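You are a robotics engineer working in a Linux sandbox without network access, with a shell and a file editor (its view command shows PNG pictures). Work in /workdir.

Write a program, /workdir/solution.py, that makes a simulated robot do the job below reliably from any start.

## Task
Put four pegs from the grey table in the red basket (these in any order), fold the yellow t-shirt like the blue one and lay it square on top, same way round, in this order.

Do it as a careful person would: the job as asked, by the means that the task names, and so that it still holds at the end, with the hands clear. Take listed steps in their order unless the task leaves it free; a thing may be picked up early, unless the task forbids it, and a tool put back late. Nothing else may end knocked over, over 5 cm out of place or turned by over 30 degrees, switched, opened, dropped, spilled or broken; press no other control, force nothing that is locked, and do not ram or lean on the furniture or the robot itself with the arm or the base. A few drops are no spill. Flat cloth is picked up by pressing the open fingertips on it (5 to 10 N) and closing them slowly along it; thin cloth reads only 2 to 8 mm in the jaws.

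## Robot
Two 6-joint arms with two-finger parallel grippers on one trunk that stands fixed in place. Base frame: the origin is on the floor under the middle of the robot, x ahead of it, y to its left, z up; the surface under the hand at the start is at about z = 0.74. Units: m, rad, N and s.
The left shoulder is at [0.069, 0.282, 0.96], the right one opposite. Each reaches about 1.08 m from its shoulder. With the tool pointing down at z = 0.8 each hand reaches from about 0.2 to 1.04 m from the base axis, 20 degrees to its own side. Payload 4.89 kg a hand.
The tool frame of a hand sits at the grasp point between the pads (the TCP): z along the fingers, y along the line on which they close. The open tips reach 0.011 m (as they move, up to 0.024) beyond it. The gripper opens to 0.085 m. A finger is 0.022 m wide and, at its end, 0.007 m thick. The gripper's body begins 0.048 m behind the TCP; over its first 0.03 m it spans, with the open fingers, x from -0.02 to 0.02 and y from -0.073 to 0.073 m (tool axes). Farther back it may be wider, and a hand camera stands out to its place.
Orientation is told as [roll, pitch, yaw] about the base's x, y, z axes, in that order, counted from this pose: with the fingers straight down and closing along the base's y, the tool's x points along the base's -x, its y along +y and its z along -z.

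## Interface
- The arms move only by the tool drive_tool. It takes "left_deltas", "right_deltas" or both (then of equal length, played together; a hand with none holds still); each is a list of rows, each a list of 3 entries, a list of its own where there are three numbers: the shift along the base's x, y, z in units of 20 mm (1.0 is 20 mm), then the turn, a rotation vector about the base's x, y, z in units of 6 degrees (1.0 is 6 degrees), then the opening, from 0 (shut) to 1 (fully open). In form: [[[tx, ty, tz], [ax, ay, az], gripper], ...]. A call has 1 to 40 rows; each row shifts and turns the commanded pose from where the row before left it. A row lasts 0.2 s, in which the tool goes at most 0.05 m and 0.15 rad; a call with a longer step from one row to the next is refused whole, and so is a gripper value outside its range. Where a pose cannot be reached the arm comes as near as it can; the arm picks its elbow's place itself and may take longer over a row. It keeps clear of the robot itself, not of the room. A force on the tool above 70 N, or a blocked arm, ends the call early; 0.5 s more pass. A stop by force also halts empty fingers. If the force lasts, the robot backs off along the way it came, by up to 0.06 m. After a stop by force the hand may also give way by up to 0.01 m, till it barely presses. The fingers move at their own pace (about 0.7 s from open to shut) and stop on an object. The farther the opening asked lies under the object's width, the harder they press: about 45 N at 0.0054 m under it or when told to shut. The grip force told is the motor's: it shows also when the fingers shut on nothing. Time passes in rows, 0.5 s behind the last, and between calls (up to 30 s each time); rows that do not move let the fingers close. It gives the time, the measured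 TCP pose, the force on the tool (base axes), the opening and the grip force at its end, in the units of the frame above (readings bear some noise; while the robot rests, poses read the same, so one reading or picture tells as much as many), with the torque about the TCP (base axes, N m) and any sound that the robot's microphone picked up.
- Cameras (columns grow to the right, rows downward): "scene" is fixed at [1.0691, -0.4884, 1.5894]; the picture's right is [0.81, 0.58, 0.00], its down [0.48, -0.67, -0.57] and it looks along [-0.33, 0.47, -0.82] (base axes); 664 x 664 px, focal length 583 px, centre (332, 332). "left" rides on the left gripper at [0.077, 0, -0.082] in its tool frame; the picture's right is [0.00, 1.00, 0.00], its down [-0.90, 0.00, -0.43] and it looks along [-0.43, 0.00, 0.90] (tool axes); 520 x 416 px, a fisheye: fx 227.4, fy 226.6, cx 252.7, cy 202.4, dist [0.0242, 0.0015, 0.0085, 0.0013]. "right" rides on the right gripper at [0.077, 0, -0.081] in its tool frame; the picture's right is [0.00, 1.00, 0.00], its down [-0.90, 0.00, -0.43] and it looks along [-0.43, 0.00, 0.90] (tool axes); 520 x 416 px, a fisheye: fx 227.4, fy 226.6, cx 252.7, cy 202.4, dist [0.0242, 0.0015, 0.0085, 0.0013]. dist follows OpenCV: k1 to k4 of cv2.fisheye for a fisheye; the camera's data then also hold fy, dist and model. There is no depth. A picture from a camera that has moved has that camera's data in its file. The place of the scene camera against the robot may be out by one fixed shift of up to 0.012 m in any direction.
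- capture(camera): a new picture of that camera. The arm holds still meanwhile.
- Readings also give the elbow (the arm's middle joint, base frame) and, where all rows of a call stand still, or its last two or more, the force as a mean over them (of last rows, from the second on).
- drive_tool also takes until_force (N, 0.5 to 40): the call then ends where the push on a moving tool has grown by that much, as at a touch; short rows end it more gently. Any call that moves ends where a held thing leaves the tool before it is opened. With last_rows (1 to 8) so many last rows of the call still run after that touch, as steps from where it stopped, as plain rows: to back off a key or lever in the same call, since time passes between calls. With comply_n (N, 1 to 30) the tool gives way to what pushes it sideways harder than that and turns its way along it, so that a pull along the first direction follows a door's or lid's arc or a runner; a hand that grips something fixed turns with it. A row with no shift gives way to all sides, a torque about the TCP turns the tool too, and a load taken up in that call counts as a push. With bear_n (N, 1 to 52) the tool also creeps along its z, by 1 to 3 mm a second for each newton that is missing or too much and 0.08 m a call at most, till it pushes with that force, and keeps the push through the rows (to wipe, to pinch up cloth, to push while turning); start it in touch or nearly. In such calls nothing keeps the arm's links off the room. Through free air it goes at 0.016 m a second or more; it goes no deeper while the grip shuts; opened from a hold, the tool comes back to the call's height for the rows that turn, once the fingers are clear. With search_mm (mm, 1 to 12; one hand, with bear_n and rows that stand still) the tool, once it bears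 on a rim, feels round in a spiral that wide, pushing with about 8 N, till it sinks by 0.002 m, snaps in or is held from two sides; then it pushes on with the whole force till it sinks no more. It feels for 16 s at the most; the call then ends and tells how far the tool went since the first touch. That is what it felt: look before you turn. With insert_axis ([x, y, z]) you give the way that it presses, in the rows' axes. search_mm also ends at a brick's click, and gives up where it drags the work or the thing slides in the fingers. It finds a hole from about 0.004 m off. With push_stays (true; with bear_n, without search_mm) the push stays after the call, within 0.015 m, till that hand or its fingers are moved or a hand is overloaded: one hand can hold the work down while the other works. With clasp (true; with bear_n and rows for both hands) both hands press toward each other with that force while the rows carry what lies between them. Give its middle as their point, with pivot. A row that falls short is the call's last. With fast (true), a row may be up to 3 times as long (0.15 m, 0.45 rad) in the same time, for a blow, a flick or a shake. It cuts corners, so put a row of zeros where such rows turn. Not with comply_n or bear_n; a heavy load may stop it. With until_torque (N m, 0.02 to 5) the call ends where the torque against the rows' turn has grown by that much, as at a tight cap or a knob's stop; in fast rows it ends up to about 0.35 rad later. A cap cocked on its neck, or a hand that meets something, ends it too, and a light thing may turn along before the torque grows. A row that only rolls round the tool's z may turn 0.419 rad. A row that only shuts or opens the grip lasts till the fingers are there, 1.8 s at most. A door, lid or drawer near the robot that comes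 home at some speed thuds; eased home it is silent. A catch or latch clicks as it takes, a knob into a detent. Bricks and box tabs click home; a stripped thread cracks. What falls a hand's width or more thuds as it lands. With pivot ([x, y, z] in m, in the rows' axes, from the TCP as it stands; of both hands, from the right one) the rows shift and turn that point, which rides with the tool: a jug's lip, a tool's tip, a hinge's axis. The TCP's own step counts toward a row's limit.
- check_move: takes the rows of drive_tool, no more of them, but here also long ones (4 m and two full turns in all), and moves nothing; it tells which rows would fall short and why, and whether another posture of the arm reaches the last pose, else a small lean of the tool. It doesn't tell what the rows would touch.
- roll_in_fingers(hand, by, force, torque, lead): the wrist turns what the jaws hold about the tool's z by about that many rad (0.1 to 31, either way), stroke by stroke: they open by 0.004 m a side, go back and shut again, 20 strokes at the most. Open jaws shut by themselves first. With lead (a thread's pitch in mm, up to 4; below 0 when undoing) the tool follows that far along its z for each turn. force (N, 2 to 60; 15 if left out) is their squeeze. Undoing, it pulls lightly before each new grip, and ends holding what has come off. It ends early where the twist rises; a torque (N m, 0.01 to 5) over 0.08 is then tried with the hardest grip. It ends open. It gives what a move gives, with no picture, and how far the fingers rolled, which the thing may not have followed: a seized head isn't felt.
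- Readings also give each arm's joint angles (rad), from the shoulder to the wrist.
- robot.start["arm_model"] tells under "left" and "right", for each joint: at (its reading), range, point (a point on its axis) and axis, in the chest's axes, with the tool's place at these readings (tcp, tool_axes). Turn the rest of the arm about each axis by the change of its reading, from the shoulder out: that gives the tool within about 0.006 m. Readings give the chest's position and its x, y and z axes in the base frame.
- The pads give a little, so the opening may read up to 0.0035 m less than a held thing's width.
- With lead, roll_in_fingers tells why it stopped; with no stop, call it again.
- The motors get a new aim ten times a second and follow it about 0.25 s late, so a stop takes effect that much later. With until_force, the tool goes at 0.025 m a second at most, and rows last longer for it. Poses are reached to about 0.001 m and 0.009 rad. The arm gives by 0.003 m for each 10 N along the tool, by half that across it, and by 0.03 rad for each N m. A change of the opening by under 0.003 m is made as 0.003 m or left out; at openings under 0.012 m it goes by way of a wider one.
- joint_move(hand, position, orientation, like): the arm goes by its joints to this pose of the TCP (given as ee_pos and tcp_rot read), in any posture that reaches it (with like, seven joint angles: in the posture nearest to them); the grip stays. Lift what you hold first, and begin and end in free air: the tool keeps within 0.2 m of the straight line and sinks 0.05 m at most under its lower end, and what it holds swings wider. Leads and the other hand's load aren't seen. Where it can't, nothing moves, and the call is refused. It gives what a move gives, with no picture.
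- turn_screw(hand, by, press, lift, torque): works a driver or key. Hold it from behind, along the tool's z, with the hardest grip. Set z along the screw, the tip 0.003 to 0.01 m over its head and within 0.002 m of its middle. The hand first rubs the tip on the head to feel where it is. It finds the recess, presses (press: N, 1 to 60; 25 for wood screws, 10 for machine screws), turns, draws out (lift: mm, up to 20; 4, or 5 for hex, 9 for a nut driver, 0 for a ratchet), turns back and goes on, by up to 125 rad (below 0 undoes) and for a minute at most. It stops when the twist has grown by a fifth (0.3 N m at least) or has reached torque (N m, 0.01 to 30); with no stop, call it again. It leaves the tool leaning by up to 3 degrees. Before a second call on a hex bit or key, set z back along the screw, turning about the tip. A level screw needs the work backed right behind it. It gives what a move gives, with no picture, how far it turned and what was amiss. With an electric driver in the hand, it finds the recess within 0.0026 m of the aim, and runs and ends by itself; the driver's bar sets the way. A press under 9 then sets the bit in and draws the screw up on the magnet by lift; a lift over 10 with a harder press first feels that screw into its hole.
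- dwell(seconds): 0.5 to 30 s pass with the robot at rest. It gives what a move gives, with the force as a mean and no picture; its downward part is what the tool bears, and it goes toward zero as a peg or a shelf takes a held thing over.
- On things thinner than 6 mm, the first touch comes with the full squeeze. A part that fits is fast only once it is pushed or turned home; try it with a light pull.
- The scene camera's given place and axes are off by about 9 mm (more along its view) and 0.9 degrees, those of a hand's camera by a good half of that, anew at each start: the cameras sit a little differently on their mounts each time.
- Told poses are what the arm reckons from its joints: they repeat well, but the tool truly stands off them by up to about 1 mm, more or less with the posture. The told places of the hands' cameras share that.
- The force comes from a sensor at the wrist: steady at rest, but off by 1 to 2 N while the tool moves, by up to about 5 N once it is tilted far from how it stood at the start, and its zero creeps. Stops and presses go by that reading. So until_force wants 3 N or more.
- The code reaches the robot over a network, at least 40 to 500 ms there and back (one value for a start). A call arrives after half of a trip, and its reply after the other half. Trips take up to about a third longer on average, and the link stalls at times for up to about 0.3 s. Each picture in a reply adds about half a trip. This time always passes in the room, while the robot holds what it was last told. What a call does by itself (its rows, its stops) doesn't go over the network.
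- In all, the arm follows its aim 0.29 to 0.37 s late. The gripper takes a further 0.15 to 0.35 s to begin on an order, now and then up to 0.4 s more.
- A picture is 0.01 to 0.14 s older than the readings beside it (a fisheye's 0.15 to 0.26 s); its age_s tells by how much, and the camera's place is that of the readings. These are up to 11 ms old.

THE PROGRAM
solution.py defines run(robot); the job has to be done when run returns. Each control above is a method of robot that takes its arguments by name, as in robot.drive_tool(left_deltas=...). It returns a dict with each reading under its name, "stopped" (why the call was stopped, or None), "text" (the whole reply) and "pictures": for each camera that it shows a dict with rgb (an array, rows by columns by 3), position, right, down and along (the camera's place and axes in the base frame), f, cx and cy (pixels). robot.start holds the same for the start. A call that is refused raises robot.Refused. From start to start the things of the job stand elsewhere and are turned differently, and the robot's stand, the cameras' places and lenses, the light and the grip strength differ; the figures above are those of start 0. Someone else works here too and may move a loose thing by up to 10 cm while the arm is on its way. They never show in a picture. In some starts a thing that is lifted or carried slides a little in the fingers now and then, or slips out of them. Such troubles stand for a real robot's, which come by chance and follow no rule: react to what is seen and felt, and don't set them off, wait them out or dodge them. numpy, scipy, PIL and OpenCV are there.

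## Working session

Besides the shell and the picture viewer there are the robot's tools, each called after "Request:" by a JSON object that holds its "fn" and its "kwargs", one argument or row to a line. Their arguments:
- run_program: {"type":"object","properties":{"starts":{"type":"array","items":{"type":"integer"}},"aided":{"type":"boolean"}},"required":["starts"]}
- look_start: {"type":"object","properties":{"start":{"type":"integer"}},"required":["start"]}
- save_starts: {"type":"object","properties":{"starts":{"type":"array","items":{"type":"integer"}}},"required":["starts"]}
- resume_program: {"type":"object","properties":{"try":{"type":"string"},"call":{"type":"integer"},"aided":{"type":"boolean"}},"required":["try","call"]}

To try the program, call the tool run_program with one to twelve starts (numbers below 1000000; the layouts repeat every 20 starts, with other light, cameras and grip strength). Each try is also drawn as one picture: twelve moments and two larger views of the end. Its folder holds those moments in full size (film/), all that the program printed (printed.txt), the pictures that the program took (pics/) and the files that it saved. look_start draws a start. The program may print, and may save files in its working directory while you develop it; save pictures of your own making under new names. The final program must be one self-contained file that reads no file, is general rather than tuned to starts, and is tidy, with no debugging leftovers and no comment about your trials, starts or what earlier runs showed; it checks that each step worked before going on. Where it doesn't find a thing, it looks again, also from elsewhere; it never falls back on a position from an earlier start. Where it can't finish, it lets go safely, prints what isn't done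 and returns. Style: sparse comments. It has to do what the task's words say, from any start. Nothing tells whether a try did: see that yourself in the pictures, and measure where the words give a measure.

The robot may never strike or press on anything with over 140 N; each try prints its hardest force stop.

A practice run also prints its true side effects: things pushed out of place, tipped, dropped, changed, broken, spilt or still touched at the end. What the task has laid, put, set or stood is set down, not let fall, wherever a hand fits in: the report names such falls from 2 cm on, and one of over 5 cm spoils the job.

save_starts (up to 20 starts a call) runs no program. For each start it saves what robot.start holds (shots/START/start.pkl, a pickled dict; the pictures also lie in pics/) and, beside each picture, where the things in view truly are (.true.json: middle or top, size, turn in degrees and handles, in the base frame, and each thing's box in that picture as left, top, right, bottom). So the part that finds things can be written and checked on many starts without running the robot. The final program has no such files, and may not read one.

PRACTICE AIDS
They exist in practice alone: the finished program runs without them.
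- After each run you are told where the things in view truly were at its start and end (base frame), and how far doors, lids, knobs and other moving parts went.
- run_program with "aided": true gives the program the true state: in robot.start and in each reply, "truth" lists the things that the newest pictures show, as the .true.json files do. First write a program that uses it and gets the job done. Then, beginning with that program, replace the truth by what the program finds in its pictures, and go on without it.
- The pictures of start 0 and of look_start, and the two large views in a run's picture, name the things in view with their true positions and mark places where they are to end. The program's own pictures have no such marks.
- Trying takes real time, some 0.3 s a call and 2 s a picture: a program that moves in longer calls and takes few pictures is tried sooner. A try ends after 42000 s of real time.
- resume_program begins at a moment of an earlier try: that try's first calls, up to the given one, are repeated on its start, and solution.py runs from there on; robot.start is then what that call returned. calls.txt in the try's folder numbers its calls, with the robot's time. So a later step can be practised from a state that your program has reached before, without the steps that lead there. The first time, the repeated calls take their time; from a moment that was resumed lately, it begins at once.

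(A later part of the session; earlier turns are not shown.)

Request:
{"fn": "run_program", "kwargs": {
  "starts": [90,91,92,93,94,95,96,97,98,99]
}}

```text
start 90: the program ran to its end; ended at 376 s after 219 calls; force stops 0; side effects: none; picture: runs/013_start90/film.png
truly, at the start (base frame, m): peg middle [0.916, 0.208, 0.748], turned -30.0 degrees; basket top [0.725, 0.27, 0.744], turned -86.0 degrees; peg middle [0.966, -0.417, 0.748], turned 16.0 degrees; peg middle [0.877, 0.324, 0.748], turned 24.0 degrees; peg middle [0.942, -0.36, 0.748], turned 4.0 degrees; yellow t-shirt middle [0.814, -0.05, 0.742], its own corners (two of the hem, then the upper outer ends) [[0.631, -0.185, 0.742], [0.632, 0.084, 0.745], [0.901, 0.159, 0.743], [0.901, -0.259, 0.743]], the middle of its top edge [0.974, -0.05, 0.742], 100% lying open; folded blue t-shirt middle [0.718, -0.367, 0.77], turned -89.0 degrees; folded green t-shirt middle [0.727, -0.375, 0.75], turned -91.0 degrees; red basket middle [0.725, 0.27, 0.765], turned -86.0 degrees; peg jaw middle [0.945, -0.348, 0.748], turned to -0.0 degrees (shut 0.0, open 17.0); peg jaw middle [0.966, -0.405, 0.748], turned to -0.0 degrees (shut 0.0, open 17.0); peg jaw middle [0.875, 0.335, 0.748], turned to -0.0 degrees (shut 0.0, open 17.0); peg jaw middle [0.924, 0.216, 0.748], turned to -0.0 degrees (shut 0.0, open 17.0)
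truly, at the end (base frame, m): peg middle [0.749, 0.273, 0.752], turned -87.0 degrees; basket top [0.725, 0.27, 0.744], turned -86.0 degrees; peg middle [0.704, 0.27, 0.752], turned -86.0 degrees; peg middle [0.738, 0.269, 0.759], turned 96.0 degrees; peg middle [0.72, 0.268, 0.768], turned 96.0 degrees; yellow t-shirt middle [0.713, -0.366, 0.791], its own corners (two of the hem, then the upper outer ends) [[0.794, -0.338, 0.79], [0.794, -0.389, 0.789], [0.731, -0.326, 0.796], [0.745, -0.39, 0.789]], the middle of its top edge [0.794, -0.366, 0.79], 28% lying open; folded blue t-shirt middle [0.714, -0.366, 0.77], turned -87.0 degrees; folded green t-shirt middle [0.725, -0.373, 0.75], turned -90.0 degrees; peg jaw middle [0.708, 0.27, 0.768], turned to -0.0 degrees (shut 0.0, open 17.0); red basket middle [0.725, 0.27, 0.765], turned -86.0 degrees; peg jaw middle [0.715, 0.268, 0.752], turned to -0.0 degrees (shut 0.0, open 17.0); peg jaw middle [0.761, 0.271, 0.752], turned to -0.0 degrees (shut 0.0, open 17.0)
truly, parts that move: peg jaw turns from 0 (shut) to 17 (open) degrees: -0 at the start, -0 to -0 on the way, -0 at the end; peg jaw turns from 0 (shut) to 17 (open) degrees: -0 at the start, -0 to -0 on the way, -0 at the end; peg jaw turns from 0 (shut) to 17 (open) degrees: -0 at the start, -0 to -0 on the way, -0 at the end; peg jaw turns from 0 (shut) to 17 (open) degrees: -0 at the start, -0 to -0 on the way, -0 at the end; peg jaw turns from 0 (shut) to 17 (open) degrees: -0 at the start, -0 to -0 on the way, -0 at the end; peg jaw turns from 0 (shut) to 17 (open) degrees: 4.4 at the start, 4.4 to 4.4 on the way, 4.4 at the end; peg jaw turns from 0 (shut) to 17 (open) degrees: 4.4 at the start, 4.4 to 4.4 on the way, 4.4 at the end; peg jaw turns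 from 0 (shut) to 17 (open) degrees: 4.4 at the start, 4.4 to 4.4 on the way, 4.4 at the end

start 91: the program ran to its end; ended at 357 s after 206 calls; force stops 0; side effects: none; picture: runs/013_start91/film.png
truly, at the start (base frame, m): peg middle [0.976, 0.305, 0.748], turned 18.0 degrees; basket top [0.725, 0.27, 0.744], turned -86.0 degrees; peg middle [0.952, -0.415, 0.748], turned -34.0 degrees; peg middle [0.91, 0.201, 0.748], turned -6.0 degrees; peg middle [0.914, -0.333, 0.748], turned 17.0 degrees; yellow t-shirt middle [0.814, -0.05, 0.742], its own corners (two of the hem, then the upper outer ends) [[0.631, -0.185, 0.742], [0.632, 0.084, 0.745], [0.901, 0.159, 0.743], [0.901, -0.259, 0.743]], the middle of its top edge [0.974, -0.05, 0.742], 100% lying open; red basket middle [0.725, 0.27, 0.765], turned -86.0 degrees; folded blue t-shirt middle [0.714, -0.361, 0.77], turned -88.0 degrees; folded green t-shirt middle [0.723, -0.369, 0.75], turned -91.0 degrees; peg jaw middle [0.915, 0.212, 0.748], turned to -0.0 degrees (shut 0.0, open 17.0); peg jaw middle [0.975, 0.317, 0.748], turned to -0.0 degrees (shut 0.0, open 17.0); peg jaw middle [0.914, -0.321, 0.748], turned to -0.0 degrees (shut 0.0, open 17.0); peg jaw middle [0.961, -0.408, 0.748], turned to -0.0 degrees (shut 0.0, open 17.0)
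truly, at the end (base frame, m): peg middle [0.751, 0.275, 0.752], turned -88.0 degrees; basket top [0.725, 0.27, 0.744], turned -86.0 degrees; peg middle [0.704, 0.272, 0.752], turned -86.0 degrees; peg middle [0.74, 0.269, 0.759], turned 96.0 degrees; peg middle [0.72, 0.269, 0.768], turned 96.0 degrees; yellow t-shirt middle [0.708, -0.36, 0.793], its own corners (two of the hem, then the upper outer ends) [[0.788, -0.33, 0.791], [0.783, -0.378, 0.789], [0.726, -0.32, 0.795], [0.73, -0.382, 0.788]], the middle of its top edge [0.793, -0.36, 0.791], 26% lying open; folded blue t-shirt middle [0.714, -0.36, 0.77], turned -87.0 degrees; folded green t-shirt middle [0.723, -0.367, 0.75], turned -90.0 degrees; peg jaw middle [0.708, 0.271, 0.768], turned to -0.0 degrees (shut 0.0, open 17.0); peg jaw middle [0.715, 0.27, 0.752], turned to -0.0 degrees (shut 0.0, open 17.0); red basket middle [0.725, 0.27, 0.765], turned -86.0 degrees; peg jaw middle [0.762, 0.273, 0.752], turned to -0.0 degrees (shut 0.0, open 17.0)
truly, parts that move: peg jaw turns from 0 (shut) to 17 (open) degrees: -0 at the start, -0 to 4.2 on the way, 4.2 at the end; peg jaw turns from 0 (shut) to 17 (open) degrees: -0 at the start, -0 to -0 on the way, -0 at the end; peg jaw turns from 0 (shut) to 17 (open) degrees: -0 at the start, -0 to -0 on the way, -0 at the end; peg jaw turns from 0 (shut) to 17 (open) degrees: -0 at the start, -0 to -0 on the way, -0 at the end; peg jaw turns from 0 (shut) to 17 (open) degrees: 5.3 at the start, 5.3 to 5.3 on the way, 5.3 at the end; peg jaw turns from 0 (shut) to 17 (open) degrees: 5.3 at the start, 5.3 to 5.3 on the way, 5.3 at the end; peg jaw turns from 0 (shut) to 17 (open) degrees: 5.2 at the start, 5.2 to 5.2 on the way, 5.2 at the end; peg jaw turns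 from 0 (shut) to 17 (open) degrees: 5.2 at the start, 5.2 to 5.2 on the way, 5.2 at the end

start 92: the program ran to its end; ended at 360 s after 216 calls; force stops 0; side effects: none; picture: runs/013_start92/film.png
truly, at the start (base frame, m): peg middle [0.849, 0.26, 0.748], turned 4.0 degrees; basket top [0.725, 0.27, 0.744], turned -86.0 degrees; peg middle [0.957, 0.236, 0.748], turned 11.0 degrees; peg middle [0.959, -0.34, 0.748], turned -17.0 degrees; peg middle [0.922, -0.426, 0.748], turned 4.0 degrees; yellow t-shirt middle [0.814, -0.05, 0.742], its own corners (two of the hem, then the upper outer ends) [[0.631, -0.185, 0.742], [0.632, 0.084, 0.745], [0.901, 0.159, 0.743], [0.901, -0.259, 0.743]], the middle of its top edge [0.974, -0.05, 0.742], 100% lying open; red basket middle [0.725, 0.27, 0.765], turned -86.0 degrees; peg jaw middle [0.851, 0.272, 0.748], turned to -0.0 degrees (shut 0.0, open 17.0)
truly, at the end (base frame, m): peg middle [0.745, 0.271, 0.752], turned -90.0 degrees; basket top [0.725, 0.27, 0.744], turned -86.0 degrees; peg middle [0.703, 0.27, 0.752], turned -84.0 degrees; peg middle [0.731, 0.27, 0.759], turned 95.0 degrees; peg middle [0.719, 0.267, 0.772], turned 97.0 degrees; yellow t-shirt middle [0.712, -0.368, 0.793], its own corners (two of the hem, then the upper outer ends) [[0.799, -0.333, 0.791], [0.795, -0.395, 0.79], [0.73, -0.325, 0.795], [0.734, -0.379, 0.785]], the middle of its top edge [0.792, -0.369, 0.79], 27% lying open; folded blue t-shirt middle [0.716, -0.366, 0.77], turned -88.0 degrees; folded green t-shirt middle [0.725, -0.374, 0.75], turned -90.0 degrees; peg jaw middle [0.707, 0.269, 0.769], turned to -0.0 degrees (shut 0.0, open 17.0); red basket middle [0.725, 0.27, 0.765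], turned -86.0 degrees; peg jaw middle [0.756, 0.268, 0.752], turned to -0.0 degrees (shut 0.0, open 17.0)
truly, parts that move: peg jaw turns from 0 (shut) to 17 (open) degrees: -0 at the start, -0 to -0 on the way, -0 at the end; peg jaw turns from 0 (shut) to 17 (open) degrees: -0 at the start, -0 to -0 on the way, -0 at the end; peg jaw turns from 0 (shut) to 17 (open) degrees: -0 at the start, -0 to -0 on the way, -0 at the end; peg jaw turns from 0 (shut) to 17 (open) degrees: -0 at the start, -0 to 4.3 on the way, 4.3 at the end; peg jaw turns from 0 (shut) to 17 (open) degrees: -0 at the start, -0 to 4.2 on the way, 4.2 at the end; peg jaw turns from 0 (shut) to 17 (open) degrees: 5 at the start, 5 to 5 on the way, 5 at the end; peg jaw turns from 0 (shut) to 17 (open) degrees: 5 at the start, 5 to 5 on the way, 5 at the end; peg jaw turns from 0 (shut) to 17 (open) degrees: 5 at the start, 5 to 5 on the way, 5 at the end

start 93: the program ran to its end; ended at 451 s after 226 calls; force stops 0; side effects: none; picture: runs/013_start93/film.png
truly, at the start (base frame, m): peg middle [0.919, 0.285, 0.748], turned 2.0 degrees; basket top [0.725, 0.27, 0.744], turned -86.0 degrees; peg middle [0.937, -0.377, 0.748], turned -4.0 degrees; peg middle [0.954, -0.299, 0.748], turned 10.0 degrees; peg middle [0.773, 0.154, 0.748], turned -26.0 degrees; yellow t-shirt middle [0.814, -0.05, 0.742], its own corners (two of the hem, then the upper outer ends) [[0.631, -0.185, 0.742], [0.632, 0.084, 0.745], [0.901, 0.159, 0.743], [0.901, -0.259, 0.743]], the middle of its top edge [0.974, -0.05, 0.742], 100% lying open; folded blue t-shirt middle [0.712, -0.379, 0.77], turned -88.0 degrees; red basket middle [0.725, 0.27, 0.765], turned -86.0 degrees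; folded green t-shirt middle [0.721, -0.386, 0.75], turned -91.0 degrees; peg jaw middle [0.781, 0.163, 0.748], turned to -0.0 degrees (shut 0.0, open 17.0); peg jaw middle [0.922, 0.297, 0.748], turned to -0.0 degrees (shut 0.0, open 17.0); peg jaw middle [0.941, -0.366, 0.748], turned to -0.0 degrees (shut 0.0, open 17.0)
truly, at the end (base frame, m): peg middle [0.744, 0.272, 0.752], turned -90.0 degrees; basket top [0.725, 0.27, 0.744], turned -86.0 degrees; peg middle [0.703, 0.271, 0.752], turned -86.0 degrees; peg middle [0.731, 0.267, 0.759], turned 95.0 degrees; peg middle [0.72, 0.269, 0.771], turned 99.0 degrees; yellow t-shirt middle [0.713, -0.377, 0.792], its own corners (two of the hem, then the upper outer ends) [[0.797, -0.341, 0.79], [0.803, -0.403, 0.793], [0.738, -0.346, 0.8], [0.728, -0.372, 0.785]], the middle of its top edge [0.79, -0.378, 0.787], 28% lying open; folded blue t-shirt middle [0.711, -0.378, 0.77], turned -87.0 degrees; folded green t-shirt middle [0.721, -0.385, 0.75], turned -90.0 degrees; peg jaw middle [0.708, 0.27, 0.769], turned to -0.0 degrees (shut 0.0, open 17.0); red basket middle [0.725, 0.27, 0.765], turned -86.0 degrees; peg jaw middle [0.715, 0.268, 0.752], turned to -0.0 degrees (shut 0.0, open 17.0); peg jaw middle [0.756, 0.269, 0.752], turned to -0.0 degrees (shut 0.0, open 17.0)
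truly, parts that move: peg jaw turns from 0 (shut) to 17 (open) degrees: -0 at the start, -0 to 5.4 on the way, 5.4 at the end; peg jaw turns from 0 (shut) to 17 (open) degrees: -0 at the start, -0 to -0 on the way, -0 at the end; peg jaw turns from 0 (shut) to 17 (open) degrees: -0 at the start, -0 to -0 on the way, -0 at the end; peg jaw turns from 0 (shut) to 17 (open) degrees: -0 at the start, -0 to -0 on the way, -0 at the end; peg jaw turns from 0 (shut) to 17 (open) degrees: 5.3 at the start, 5.3 to 5.3 on the way, 5.3 at the end; peg jaw turns from 0 (shut) to 17 (open) degrees: 5.3 at the start, 5.3 to 5.3 on the way, 5.3 at the end; peg jaw turns from 0 (shut) to 17 (open) degrees: 5.3 at the start, 5.3 to 5.3 on the way, 5.3 at the end; peg jaw turns from 0 (shut) to 17 (open) degrees: 5.3 at the start, 5.3 to 5.3 on the way, 5.3 at the end

start 94: the program ran to its end; ended at 391 s after 227 calls; force stops 0; side effects: none; picture: runs/013_start94/film.png
truly, at the start (base frame, m): peg middle [0.899, -0.287, 0.748], turned -6.0 degrees; basket top [0.725, 0.27, 0.744], turned -86.0 degrees; peg middle [0.916, -0.424, 0.748], turned -29.0 degrees; peg middle [0.891, 0.293, 0.748], turned 46.0 degrees; peg middle [0.773, 0.103, 0.748], turned 0.0 degrees; yellow t-shirt middle [0.814, -0.05, 0.742], its own corners (two of the hem, then the upper outer ends) [[0.631, -0.185, 0.742], [0.632, 0.084, 0.745], [0.901, 0.159, 0.743], [0.901, -0.259, 0.743]], the middle of its top edge [0.974, -0.05, 0.742], 100% lying open; red basket middle [0.725, 0.27, 0.765], turned -86.0 degrees; peg jaw middle [0.777, 0.115, 0.748], turned to -0.0 degrees (shut 0.0, open 17.0); peg jaw middle [0.885, 0.303, 0.748], turned to -0.0 degrees (shut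 0.0, open 17.0); folded blue t-shirt middle [0.715, -0.358, 0.77], turned -90.0 degrees; folded green t-shirt middle [0.724, -0.367, 0.75], turned -92.0 degrees
truly, at the end (base frame, m): peg middle [0.746, 0.274, 0.752], turned -89.0 degrees; basket top [0.725, 0.27, 0.744], turned -86.0 degrees; peg middle [0.705, 0.272, 0.752], turned -86.0 degrees; peg middle [0.733, 0.268, 0.759], turned 95.0 degrees; peg middle [0.721, 0.267, 0.771], turned 96.0 degrees; yellow t-shirt middle [0.71, -0.354, 0.791], its own corners (two of the hem, then the upper outer ends) [[0.799, -0.318, 0.79], [0.795, -0.389, 0.79], [0.721, -0.323, 0.795], [0.739, -0.377, 0.786]], the middle of its top edge [0.79, -0.354, 0.786], 29% lying open; folded blue t-shirt middle [0.713, -0.356, 0.77], turned -88.0 degrees; folded green t-shirt middle [0.722, -0.364, 0.75], turned -91.0 degrees; peg jaw middle [0.709, 0.269, 0.769], turned to -0.0 degrees (shut 0.0, open 17.0); peg jaw middle [0.716, 0.27, 0.752], turned to -0.0 degrees (shut 0.0, open 17.0); red basket middle [0.725, 0.27, 0.765], turned -86.0 degrees; peg jaw middle [0.733, 0.27, 0.747], turned to -0.0 degrees (shut 0.0, open 17.0); peg jaw middle [0.758, 0.271, 0.752], turned to -0.0 degrees (shut 0.0, open 17.0)
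truly, parts that move: peg jaw turns from 0 (shut) to 17 (open) degrees: -0 at the start, -0 to -0 on the way, -0 at the end; peg jaw turns from 0 (shut) to 17 (open) degrees: -0 at the start, -0 to -0 on the way, -0 at the end; peg jaw turns from 0 (shut) to 17 (open) degrees: -0 at the start, -0 to -0 on the way, -0 at the end; peg jaw turns from 0 (shut) to 17 (open) degrees: -0 at the start, -0 to 5 on the way, 5 at the end; peg jaw turns from 0 (shut) to 17 (open) degrees: 5.3 at the start, 5.3 to 5.3 on the way, 5.3 at the end; peg jaw turns from 0 (shut) to 17 (open) degrees: 5.3 at the start, 5.3 to 5.3 on the way, 5.3 at the end; peg jaw turns from 0 (shut) to 17 (open) degrees: 5.3 at the start, 5.3 to 5.3 on the way, 5.3 at the end; peg jaw turns from 0 (shut) to 17 (open) degrees: 5.3 at the start, 5.3 to 5.3 on the way, 5.3 at the end

start 95: the program ran to its end; ended at 362 s after 218 calls; force stops 0; side effects: none; picture: runs/013_start95/film.png
truly, at the start (base frame, m): peg middle [0.9, -0.393, 0.748], turned 15.0 degrees; basket top [0.725, 0.27, 0.744], turned -86.0 degrees; peg middle [0.934, 0.27, 0.748], turned 17.0 degrees; peg middle [0.9, -0.332, 0.748], turned 32.0 degrees; peg middle [0.892, 0.214, 0.748], turned -4.0 degrees; yellow t-shirt middle [0.814, -0.05, 0.742], its own corners (two of the hem, then the upper outer ends) [[0.631, -0.185, 0.742], [0.632, 0.084, 0.745], [0.901, 0.159, 0.743], [0.901, -0.259, 0.743]], the middle of its top edge [0.974, -0.05, 0.742], 100% lying open; red basket middle [0.725, 0.27, 0.765], turned -86.0 degrees; peg jaw middle [0.896, 0.225, 0.748], turned to -0.0 degrees (shut 0.0, open 17.0)
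truly, at the end (base frame, m): peg middle [0.744, 0.272, 0.752], turned -88.0 degrees; basket top [0.725, 0.27, 0.744], turned -86.0 degrees; peg middle [0.704, 0.269, 0.752], turned -85.0 degrees; peg middle [0.731, 0.268, 0.759], turned 93.0 degrees; peg middle [0.72, 0.266, 0.771], turned 98.0 degrees; yellow t-shirt middle [0.714, -0.366, 0.792], its own corners (two of the hem, then the upper outer ends) [[0.799, -0.331, 0.79], [0.794, -0.393, 0.789], [0.734, -0.336, 0.797], [0.738, -0.393, 0.79]], the middle of its top edge [0.795, -0.364, 0.788], 28% lying open; folded blue t-shirt middle [0.715, -0.365, 0.77], turned -89.0 degrees; folded green t-shirt middle [0.724, -0.374, 0.75], turned -92.0 degrees; peg jaw middle [0.708, 0.267, 0.769], turned to -0.0 degrees (shut 0.0, open 17.0); red basket middle [0.725, 0.27, 0.765], turned -86.0 degrees; peg jaw middle [0.715, 0.267, 0.752], turned to -0.0 degrees (shut 0.0, open 17.0); peg jaw middle [0.731, 0.27, 0.747], turned to -0.0 degrees (shut 0.0, open 17.0); peg jaw middle [0.756, 0.27, 0.752], turned to -0.0 degrees (shut 0.0, open 17.0)
truly, parts that move: peg jaw turns from 0 (shut) to 17 (open) degrees: -0 at the start, -0 to -0 on the way, -0 at the end; peg jaw turns from 0 (shut) to 17 (open) degrees: -0 at the start, -0 to 3.4 on the way, 3.4 at the end; peg jaw turns from 0 (shut) to 17 (open) degrees: -0 at the start, -0 to -0 on the way, -0 at the end; peg jaw turns from 0 (shut) to 17 (open) degrees: -0 at the start, -0 to -0 on the way, -0 at the end; peg jaw turns from 0 (shut) to 17 (open) degrees: -0 at the start, -0 to 1.6 on the way, 1.6 at the end; peg jaw turns from 0 (shut) to 17 (open) degrees: 1.6 at the start, 1.6 to 1.6 on the way, 1.6 at the end; peg jaw turns from 0 (shut) to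 17 (open) degrees: 1.6 at the start, 1.6 to 1.6 on the way, 1.6 at the end; peg jaw turns from 0 (shut) to 17 (open) degrees: 1.6 at the start, 1.6 to 1.6 on the way, 1.6 at the end

start 96: the program ran to its end; ended at 380 s after 209 calls; force stops 0; side effects: none; picture: runs/013_start96/film.png
truly, at the start (base frame, m): peg middle [0.891, -0.431, 0.748], turned 7.0 degrees; basket top [0.725, 0.27, 0.744], turned -86.0 degrees; peg middle [0.845, 0.283, 0.748], turned 7.0 degrees; peg middle [0.873, 0.229, 0.748], turned -15.0 degrees; peg middle [0.922, -0.329, 0.748], turned 48.0 degrees; yellow t-shirt middle [0.814, -0.05, 0.742], its own corners (two of the hem, then the upper outer ends) [[0.631, -0.185, 0.742], [0.632, 0.084, 0.745], [0.901, 0.159, 0.743], [0.901, -0.259, 0.743]], the middle of its top edge [0.974, -0.05, 0.742], 100% lying open; red basket middle [0.725, 0.27, 0.765], turned -86.0 degrees; peg jaw middle [0.847, 0.295, 0.748], turned to -0.0 degrees (shut 0.0, open 17.0); peg jaw middle [0.879, 0.239, 0.748], turned to -0.0 degrees (shut 0.0, open 17.0); folded blue t-shirt middle [0.718, -0.367, 0.77], turned -89.0 degrees; folded green t-shirt middle [0.727, -0.375, 0.75], turned -91.0 degrees
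truly, at the end (base frame, m): peg middle [0.745, 0.274, 0.752], turned -90.0 degrees; basket top [0.725, 0.27, 0.744], turned -86.0 degrees; peg middle [0.698, 0.272, 0.752], turned -90.0 degrees; peg middle [0.726, 0.267, 0.759], turned 92.0 degrees; peg middle [0.717, 0.267, 0.771], turned 101.0 degrees; yellow t-shirt middle [0.712, -0.367, 0.792], its own corners (two of the hem, then the upper outer ends) [[0.794, -0.344, 0.79], [0.787, -0.395, 0.79], [0.726, -0.326, 0.794], [0.75, -0.394, 0.789]], the middle of its top edge [0.797, -0.366, 0.791], 27% lying open; folded blue t-shirt middle [0.717, -0.366, 0.77], turned -88.0 degrees; folded green t-shirt middle [0.726, -0.374, 0.75], turned -91.0 degrees; peg jaw middle [0.705, 0.268, 0.768], turned to -0.0 degrees (shut 0.0, open 17.0); peg jaw middle [0.71, 0.268, 0.752], turned to -0.0 degrees (shut 0.0, open 17.0); red basket middle [0.725, 0.27, 0.765], turned -86.0 degrees; peg jaw middle [0.726, 0.269, 0.747], turned to -0.0 degrees (shut 0.0, open 17.0); peg jaw middle [0.757, 0.27, 0.752], turned to -0.0 degrees (shut 0.0, open 17.0)
truly, parts that move: peg jaw turns from 0 (shut) to 17 (open) degrees: -0 at the start, -0 to 4.3 on the way, 4.3 at the end; peg jaw turns from 0 (shut) to 17 (open) degrees: -0 at the start, -0 to -0 on the way, -0 at the end; peg jaw turns from 0 (shut) to 17 (open) degrees: -0 at the start, -0 to 5.3 on the way, 5.3 at the end; peg jaw turns from 0 (shut) to 17 (open) degrees: -0 at the start, -0 to -0 on the way, -0 at the end; peg jaw turns from 0 (shut) to 17 (open) degrees: 4.3 at the start, 4.3 to 4.3 on the way, 4.3 at the end; peg jaw turns from 0 (shut) to 17 (open) degrees: 4.3 at the start, 4.3 to 4.3 on the way, 4.3 at the end; peg jaw turns from 0 (shut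) to 17 (open) degrees: 4.3 at the start, 4.3 to 4.3 on the way, 4.3 at the end; peg jaw turns from 0 (shut) to 17 (open) degrees: 4.3 at the start, 4.3 to 4.3 on the way, 4.3 at the end

start 97: the program ran to its end; ended at 378 s after 218 calls; force stops 0; side effects: none; picture: runs/013_start97/film.png
truly, at the start (base frame, m): peg middle [0.923, -0.439, 0.748], turned 28.0 degrees; basket top [0.725, 0.27, 0.744], turned -86.0 degrees; peg middle [0.848, 0.225, 0.748], turned 10.0 degrees; peg middle [0.894, 0.304, 0.748], turned -2.0 degrees; peg middle [0.952, -0.327, 0.748], turned 15.0 degrees; yellow t-shirt middle [0.814, -0.05, 0.742], its own corners (two of the hem, then the upper outer ends) [[0.631, -0.185, 0.742], [0.632, 0.084, 0.745], [0.901, 0.159, 0.743], [0.901, -0.259, 0.743]], the middle of its top edge [0.974, -0.05, 0.742], 100% lying open; folded blue t-shirt middle [0.718, -0.367, 0.77], turned -89.0 degrees; folded green t-shirt middle [0.727, -0.375, 0.75], turned -91.0 degrees; red basket middle [0.725, 0.27, 0.765], turned -86.0 degrees; peg jaw middle [0.849, 0.237, 0.748], turned to -0.0 degrees (shut 0.0, open 17.0); peg jaw middle [0.92, -0.427, 0.748], turned to -0.0 degrees (shut 0.0, open 17.0); peg jaw middle [0.952, -0.315, 0.748], turned to -0.0 degrees (shut 0.0, open 17.0)
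truly, at the end (base frame, m): peg middle [0.745, 0.275, 0.752], turned -93.0 degrees; basket top [0.725, 0.27, 0.744], turned -86.0 degrees; peg middle [0.703, 0.272, 0.752], turned -85.0 degrees; peg middle [0.73, 0.271, 0.759], turned 97.0 degrees; peg middle [0.719, 0.272, 0.771], turned 101.0 degrees; yellow t-shirt middle [0.71, -0.367, 0.792], its own corners (two of the hem, then the upper outer ends) [[0.792, -0.346, 0.79], [0.791, -0.399, 0.79], [0.732, -0.332, 0.798], [0.718, -0.378, 0.785]], the middle of its top edge [0.792, -0.372, 0.79], 27% lying open; folded blue t-shirt middle [0.718, -0.367, 0.77], turned -89.0 degrees; folded green t-shirt middle [0.727, -0.375, 0.75], turned -91.0 degrees; peg jaw middle [0.707, 0.273, 0.77], turned to -0.0 degrees (shut 0.0, open 17.0); peg jaw middle [0.715, 0.269, 0.752], turned to -0.0 degrees (shut 0.0, open 17.0); red basket middle [0.725, 0.27, 0.765], turned -86.0 degrees; peg jaw middle [0.73, 0.274, 0.747], turned to -0.0 degrees (shut 0.0, open 17.0); peg jaw middle [0.757, 0.271, 0.752], turned to -0.0 degrees (shut 0.0, open 17.0)
truly, parts that move: peg jaw turns from 0 (shut) to 17 (open) degrees: -0 at the start, -0 to -0 on the way, -0 at the end; peg jaw turns from 0 (shut) to 17 (open) degrees: -0 at the start, -0 to 5.2 on the way, 5.2 at the end; peg jaw turns from 0 (shut) to 17 (open) degrees: -0 at the start, -0 to 4.9 on the way, 4.9 at the end; peg jaw turns from 0 (shut) to 17 (open) degrees: -0 at the start, -0 to -0 on the way, -0 at the end; peg jaw turns from 0 (shut) to 17 (open) degrees: 5.3 at the start, 5.3 to 5.3 on the way, 5.3 at the end; peg jaw turns from 0 (shut) to 17 (open) degrees: 5.3 at the start, 5.3 to 5.3 on the way, 5.3 at the end; peg jaw turns from 0 (shut)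 to 17 (open) degrees: 5.3 at the start, 5.3 to 5.3 on the way, 5.3 at the end; peg jaw turns from 0 (shut) to 17 (open) degrees: 5.2 at the start, 5.2 to 5.2 on the way, 5.2 at the end

start 98: the program ran to its end; ended at 464 s after 222 calls; force stops 0; side effects: none; picture: runs/013_start98/film.png
truly, at the start (base frame, m): peg middle [0.876, 0.19, 0.748], turned -6.0 degrees; basket top [0.725, 0.27, 0.744], turned -86.0 degrees; peg middle [0.878, 0.229, 0.748], turned -8.0 degrees; peg middle [0.889, -0.424, 0.748], turned -38.0 degrees; peg middle [0.953, -0.339, 0.748], turned 49.0 degrees; yellow t-shirt middle [0.814, -0.05, 0.742], its own corners (two of the hem, then the upper outer ends) [[0.631, -0.185, 0.742], [0.632, 0.084, 0.745], [0.901, 0.159, 0.743], [0.901, -0.259, 0.743]], the middle of its top edge [0.974, -0.05, 0.742], 100% lying open; red basket middle [0.725, 0.27, 0.765], turned -86.0 degrees; folded blue t-shirt middle [0.718, -0.367, 0.77], turned -89.0 degrees; folded green t-shirt middle [0.727, -0.375, 0.75], turned -91.0 degrees
truly, at the end (base frame, m): peg middle [0.749, 0.275, 0.752], turned -88.0 degrees; basket top [0.725, 0.27, 0.744], turned -86.0 degrees; peg middle [0.704, 0.272, 0.752], turned -86.0 degrees; peg middle [0.738, 0.27, 0.759], turned 95.0 degrees; peg middle [0.72, 0.272, 0.768], turned 94.0 degrees; yellow t-shirt middle [0.715, -0.369, 0.792], its own corners (two of the hem, then the upper outer ends) [[0.796, -0.347, 0.793], [0.793, -0.405, 0.79], [0.722, -0.329, 0.794], [0.73, -0.408, 0.789]], the middle of its top edge [0.794, -0.362, 0.791], 28% lying open; folded blue t-shirt middle [0.718, -0.367, 0.77], turned -89.0 degrees; folded green t-shirt middle [0.727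, -0.375, 0.75], turned -91.0 degrees; peg jaw middle [0.709, 0.275, 0.768], turned to -0.0 degrees (shut 0.0, open 17.0); peg jaw middle [0.715, 0.269, 0.752], turned to -0.0 degrees (shut 0.0, open 17.0); red basket middle [0.725, 0.27, 0.765], turned -86.0 degrees; peg jaw middle [0.761, 0.272, 0.752], turned to -0.0 degrees (shut 0.0, open 17.0)
truly, parts that move: peg jaw turns from 0 (shut) to 17 (open) degrees: -0 at the start, -0 to -0 on the way, -0 at the end; peg jaw turns from 0 (shut) to 17 (open) degrees: -0 at the start, -0 to -0 on the way, -0 at the end; peg jaw turns from 0 (shut) to 17 (open) degrees: -0 at the start, -0 to -0 on the way, -0 at the end; peg jaw turns from 0 (shut) to 17 (open) degrees: -0 at the start, -0 to -0 on the way, -0 at the end; peg jaw turns from 0 (shut) to 17 (open) degrees: -0 at the start, -0 to -0 on the way, -0 at the end; peg jaw turns from 0 (shut) to 17 (open) degrees: 5.4 at the start, 5.4 to 5.4 on the way, 5.4 at the end; peg jaw turns from 0 (shut) to 17 (open) degrees: 5.4 at the start, 5.4 to 5.4 on the way, 5.4 at the end; peg jaw turns from 0 (shut) to 17 (open) degrees: 5.4 at the start, 5.4 to 5.4 on the way, 5.4 at the end

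start 99: the program ran to its end; ended at 400 s after 226 calls; force stops 0; side effects: none; picture: runs/013_start99/film.png
truly, at the start (base frame, m): peg middle [0.95, -0.357, 0.748], turned 5.0 degrees; basket top [0.725, 0.27, 0.744], turned -86.0 degrees; peg middle [0.885, 0.328, 0.748], turned -6.0 degrees; peg middle [0.751, 0.139, 0.748], turned -42.0 degrees; peg middle [0.949, -0.302, 0.748], turned 17.0 degrees; yellow t-shirt middle [0.814, -0.05, 0.742], its own corners (two of the hem, then the upper outer ends) [[0.631, -0.185, 0.742], [0.632, 0.084, 0.745], [0.901, 0.159, 0.743], [0.901, -0.259, 0.743]], the middle of its top edge [0.974, -0.05, 0.742], 100% lying open; folded blue t-shirt middle [0.715, -0.379, 0.77], turned -90.0 degrees; folded green t-shirt middle [0.724, -0.388, 0.75], turned -92.0 degrees; red basket middle [0.725, 0.27, 0.765], turned -86.0 degrees; peg jaw middle [0.761, 0.145, 0.748], turned to -0.0 degrees (shut 0.0, open 17.0); peg jaw middle [0.949, -0.29, 0.748], turned to -0.0 degrees (shut 0.0, open 17.0)
truly, at the end (base frame, m): peg middle [0.751, 0.271, 0.752], turned -91.0 degrees; basket top [0.725, 0.27, 0.744], turned -86.0 degrees; peg middle [0.703, 0.269, 0.752], turned -85.0 degrees; peg middle [0.737, 0.27, 0.759], turned 96.0 degrees; peg middle [0.72, 0.267, 0.768], turned 96.0 degrees; yellow t-shirt middle [0.713, -0.376, 0.794], its own corners (two of the hem, then the upper outer ends) [[0.792, -0.353, 0.79], [0.781, -0.389, 0.789], [0.737, -0.338, 0.801], [0.717, -0.382, 0.785]], the middle of its top edge [0.796, -0.374, 0.788], 27% lying open; folded blue t-shirt middle [0.712, -0.378, 0.77], turned -87.0 degrees; folded green t-shirt middle [0.722, -0.385, 0.75], turned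 -90.0 degrees; peg jaw middle [0.708, 0.269, 0.768], turned to -0.0 degrees (shut 0.0, open 17.0); red basket middle [0.725, 0.27, 0.765], turned -86.0 degrees; peg jaw middle [0.715, 0.266, 0.752], turned to -0.0 degrees (shut 0.0, open 17.0); peg jaw middle [0.737, 0.272, 0.747], turned to -0.0 degrees (shut 0.0, open 17.0); peg jaw middle [0.763, 0.267, 0.752], turned to -0.0 degrees (shut 0.0, open 17.0)
truly, parts that move: peg jaw turns from 0 (shut) to 17 (open) degrees: -0 at the start, -0 to -0 on the way, -0 at the end; peg jaw turns from 0 (shut) to 17 (open) degrees: -0 at the start, -0 to 5.2 on the way, 5.2 at the end; peg jaw turns from 0 (shut) to 17 (open) degrees: -0 at the start, -0 to -0 on the way, -0 at the end; peg jaw turns from 0 (shut) to 17 (open) degrees: -0 at the start, -0 to 5 on the way, 5 at the end; peg jaw turns from 0 (shut) to 17 (open) degrees: -0 at the start, -0 to -0 on the way, -0 at the end; peg jaw turns from 0 (shut) to 17 (open) degrees: 5.7 at the start, 5.7 to 5.7 on the way, 5.7 at the end; peg jaw turns from 0 (shut) to 17 (open) degrees: 5.7 at the start, 5.7 to 5.7 on the way, 5.7 at the end; peg jaw turns from 0 (shut) to 17 (open) degrees: 5.7 at the start, 5.7 to 5.7 on the way, 5.7 at the end
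```

```bash
cd /workdir && for s in 90 91 92 93 94 95 96 97 98 99; do echo == $s $(cat runs/013_start$s/printed.txt | head -3); grep -E "odd|RESULT" runs/013_start$s/log.txt | sed 's/|.*//' | cut -c8-200; done; PER=3 H=270 python3 dev/res.py 013 90,91,92,93,94,95,96,97,98,99
```

```text
== 90
RESULT: (([-0.0002, 0.0025, 0.0027, 0.0098]), ([0.0012, 0.0022]), ([0.1647, 0.1616]), 2.1167, 0.9481) 
== 91
RESULT: (([-0.0014, 0.002 , 0.0059, 0.0072]), ([0.0023, 0.0024]), ([0.1634, 0.1593]), -0.4279, 0.9373) 
== 92
RESULT: (([-0.0001, 0.0039, 0.0014, 0.0063]), ([ 0.0006, -0.0007]), ([0.1634, 0.1593]), 1.2909, 0.9440) 
== 93
RESULT: (([-0.0056, 0.0058, 0.0106, 0.011 ]), ([0.0077, 0.0017]), ([0.1638, 0.1622]), 2.0690, 0.9247) 
== 94
RESULT: (([-0.0039, 0.0011, 0.0041, 0.0191]), ([0.0054, 0.0071]), ([0.1639, 0.1673]), 5.0233, 0.9402) 
RESULT: (([-0.002 , 0.0021, 0.0039, 0.0151]), ([0.0038, 0.0049]), ([0.1649, 0.166 ]), 3.7309, 0.9489) 
== 95
RESULT: (([-0.0037, 0.0072, 0.0082, 0.0054]), ([ 0.0046, -0.001 ]), ([0.1629, 0.1605]), -0.7983, 0.9434) 
== 96
RESULT: (([-0.0015, 0.0037, 0.0055, 0.0069]), ([0.0019, 0.0012]), ([0.1628, 0.1596]), 0.3402, 0.9340) 
== 97
RESULT: (([-0.0005, 0.0068, 0.0029, 0.0073]), ([0.0005, 0.0011]), ([0.1596, 0.1624]), -1.9550, 0.9240) 
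== 98
RESULT: (([-0.0035, 0.0107, 0.0139, -0.0004]), ([ 0.0093, -0.0058]), ([0.1638, 0.1545]), -5.8058, 0.8898) 
RESULT: (([-0.0013, 0.0106, 0.0061, -0.0002]), ([ 0.0031, -0.0034]), ([0.1612, 0.158 ]), -3.8345, 0.9288) 
== 99
RESULT: (([-0.009 , -0.0025, 0.0055, 0.0096]), ([0.0061, 0.0042]), ([0.1587, 0.1591]), 1.8636, 0.9403) 
```

View /workdir/pics/a.png

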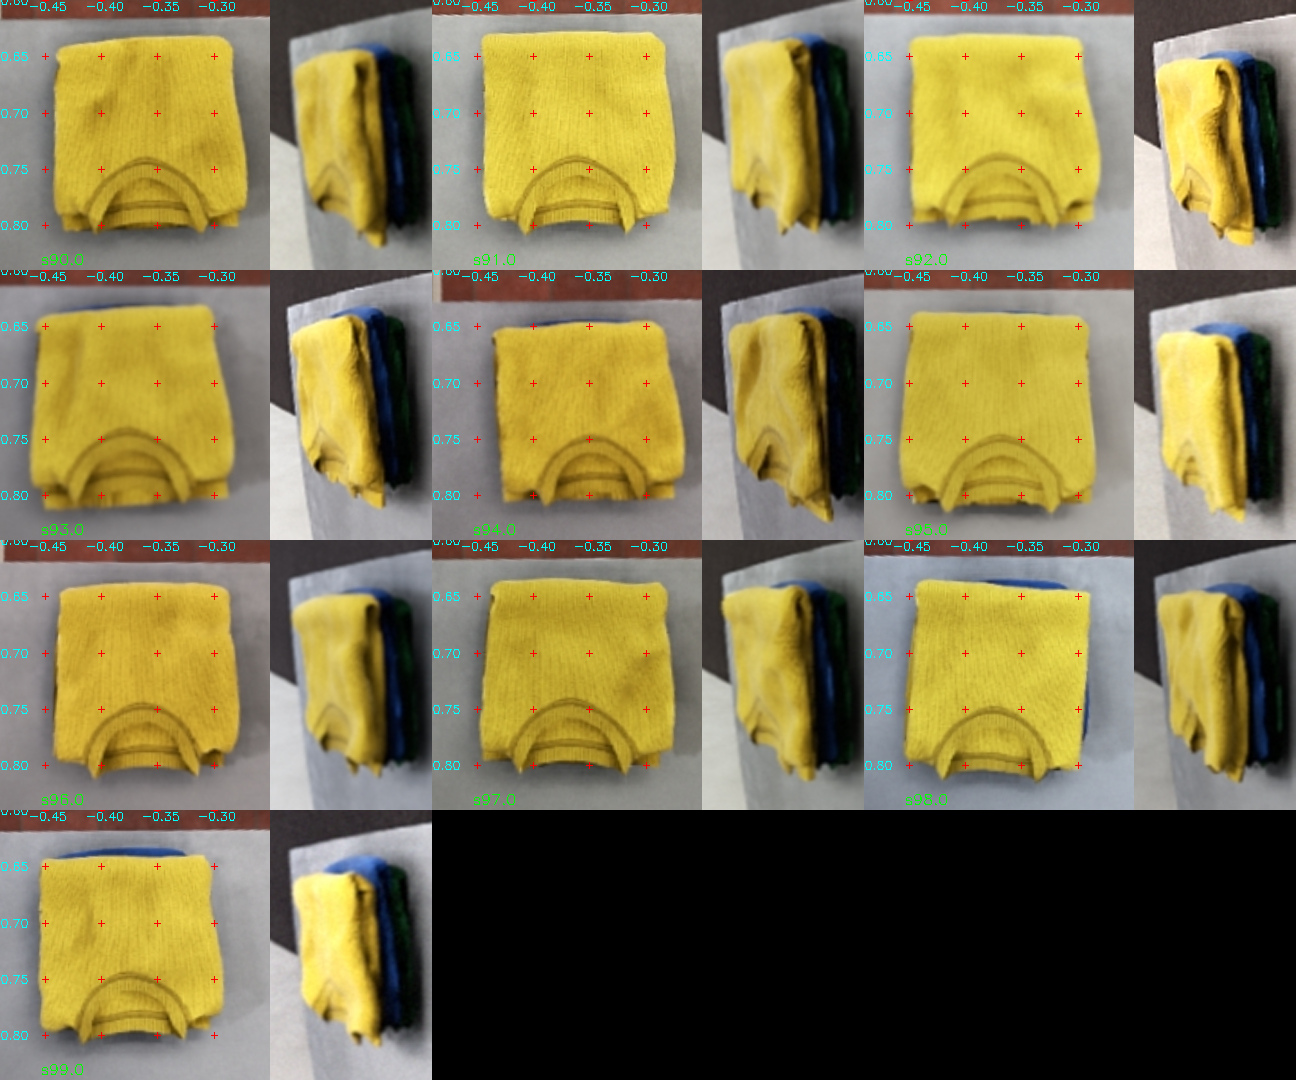

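```bash
cd /workdir && ls -la . dev && cat dev/build.py && cat dev/variants.py && cat dev/dev.py && wc -l dev/main.py dev/cloth.py
```

```text
.:
total 76
drwxr-xr-x  7 agent agent  4096 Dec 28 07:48 .
drwxr-xr-x 22 root  root   4096 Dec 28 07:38 ..
drwxr-xr-x  2 agent agent  4096 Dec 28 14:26 dev
drwxr-xr-x  2 agent agent  4096 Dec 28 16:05 pics
drwxr-xr-x 66 agent agent  4096 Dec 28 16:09 runs
drwxr-xr-x 62 agent agent  4096 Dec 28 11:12 shots
-rw-r--r--  1 agent agent 48873 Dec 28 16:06 solution.py
drwxr-xr-x  3 agent agent  4096 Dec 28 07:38 start0

dev:
total 216
drwxr-xr-x 2 agent agent  4096 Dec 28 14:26 .
drwxr-xr-x 7 agent agent  4096 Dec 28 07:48 ..
-rw-r--r-- 1 agent agent   398 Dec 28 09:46 build.py
-rw-r--r-- 1 agent agent  1047 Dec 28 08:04 cam.py
-rw-r--r-- 1 agent agent  3178 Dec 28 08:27 cl.py
-rw-r--r-- 1 agent agent 21105 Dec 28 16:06 cloth.py
-rw-r--r-- 1 agent agent 18905 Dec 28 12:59 cloth_010.py
-rw-r--r-- 1 agent agent 18389 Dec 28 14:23 cloth_011.py
-rw-r--r-- 1 agent agent   938 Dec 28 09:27 col.py
-rw-r--r-- 1 agent agent  2409 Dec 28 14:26 collartest.py
-rw-r--r-- 1 agent agent  1062 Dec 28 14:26 dev.py
-rw-r--r-- 1 agent agent  1207 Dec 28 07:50 e1.py
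-rw-r--r-- 1 agent agent  1262 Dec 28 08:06 e2.py
-rw-r--r-- 1 agent agent  5424 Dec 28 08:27 e3.py
-rw-r--r-- 1 agent agent  1163 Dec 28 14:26 followtest.py
-rw-r--r-- 1 agent agent  4337 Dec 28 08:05 lib.py
-rw-r--r-- 1 agent agent 26441 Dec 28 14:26 main.py
-rw-r--r-- 1 agent agent  3534 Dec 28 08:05 mock.py
-rw-r--r-- 1 agent agent   369 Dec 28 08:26 mock3.py
-rw-r--r-- 1 agent agent  1007 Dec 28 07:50 mont.py
-rw-r--r-- 1 agent agent  1562 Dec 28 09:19 multi.py
-rw-r--r-- 1 agent agent  1830 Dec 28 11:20 pegtest.py
-rw-r--r-- 1 agent agent  1145 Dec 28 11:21 pegtest2.py
-rw-r--r-- 1 agent agent  1098 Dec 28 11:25 piletest.py
-rw-r--r-- 1 agent agent  1355 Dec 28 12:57 res.py
-rw-r--r-- 1 agent agent   683 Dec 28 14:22 scenecrop.py
-rw-r--r-- 1 agent agent  8903 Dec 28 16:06 sim.py
-rw-r--r-- 1 agent agent  2145 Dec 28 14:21 stage.py
-rw-r--r-- 1 agent agent  1256 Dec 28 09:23 stat.py
-rw-r--r-- 1 agent agent  1345 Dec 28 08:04 tv.py
-rw-r--r-- 1 agent agent   265 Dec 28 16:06 variants.py
import sys,re
src=open('/workdir/dev/main.py').read()+open('/workdir/dev/cloth.py').read()
if 'final' in sys.argv: src=''.join(l for l in src.splitlines(True) if not l.rstrip().endswith('#dev'))
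else: src+=open('/workdir/dev/dev.py').read()+open('/workdir/dev/variants.py').read()
open('/workdir/solution.py','w').write(src); compile(src,'solution.py','exec'); print(len(src.splitlines()),'lines')


VARIANTS = {
 95: dict(COLLAR_DRAW=1.4, COLLAR_SHORT=0.011),
 96: dict(COLLAR_DRAW=1.4, COLLAR_SHORT=0.011),
 97: dict(COLLAR_DRAW=1.4),
 98: dict(COLLAR_DRAW=1.4, CARRY_SPAN=0.052, FOLD_SHORT=0.0),
 99: dict(COLLAR_DRAW=1.4, CARRY_SPAN=0.052, FOLD_SHORT=0.0),
}


LOG = []


def note(rig, tag, what="", only=False):
    import time
    if only and not what:
        return
    if not LOG:
        LOG.extend([open("log.txt", "w"), time.time()])
    state = "" if rig is None else f"{rig.reading['clock']:6.1f} " + " ".join(
        f"{h[0]}{np.round(rig.measured(h)[:3], 4)} g{rig.gap(h):.4f} F{rig.push(h):.1f}" for h in HANDS)
    with np.printoptions(precision=4, suppress=True, linewidth=300):
        import re
        text = re.sub(r"np\.\w+|array", "", f"[{time.time() - LOG[1]:4.0f}] {tag}: {what} | {state}")
        text = re.sub(r"\((-?[\d.e-]+)\)", r"\1", re.sub(r"(\.\d{4})\d+", r"\1", text))
        print(re.sub(" +", " ", text), file=LOG[0], flush=True)


def vary(names):
    import os
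    start = os.getcwd().split("start")[-1]
    if start.isdigit():
        names.update(VARIANTS.get(int(start), {}))
        note(None, "variant", VARIANTS.get(int(start), {}))




def side_view(rig):
    rig.travel({"left": pose((0.72, -0.08), 0.88, 0, (0, -55)), "right": pose((0.6, -0.6), 1.0)})
    rig.shot("left")
  598 dev/main.py
  413 dev/cloth.py
 1011 total
```

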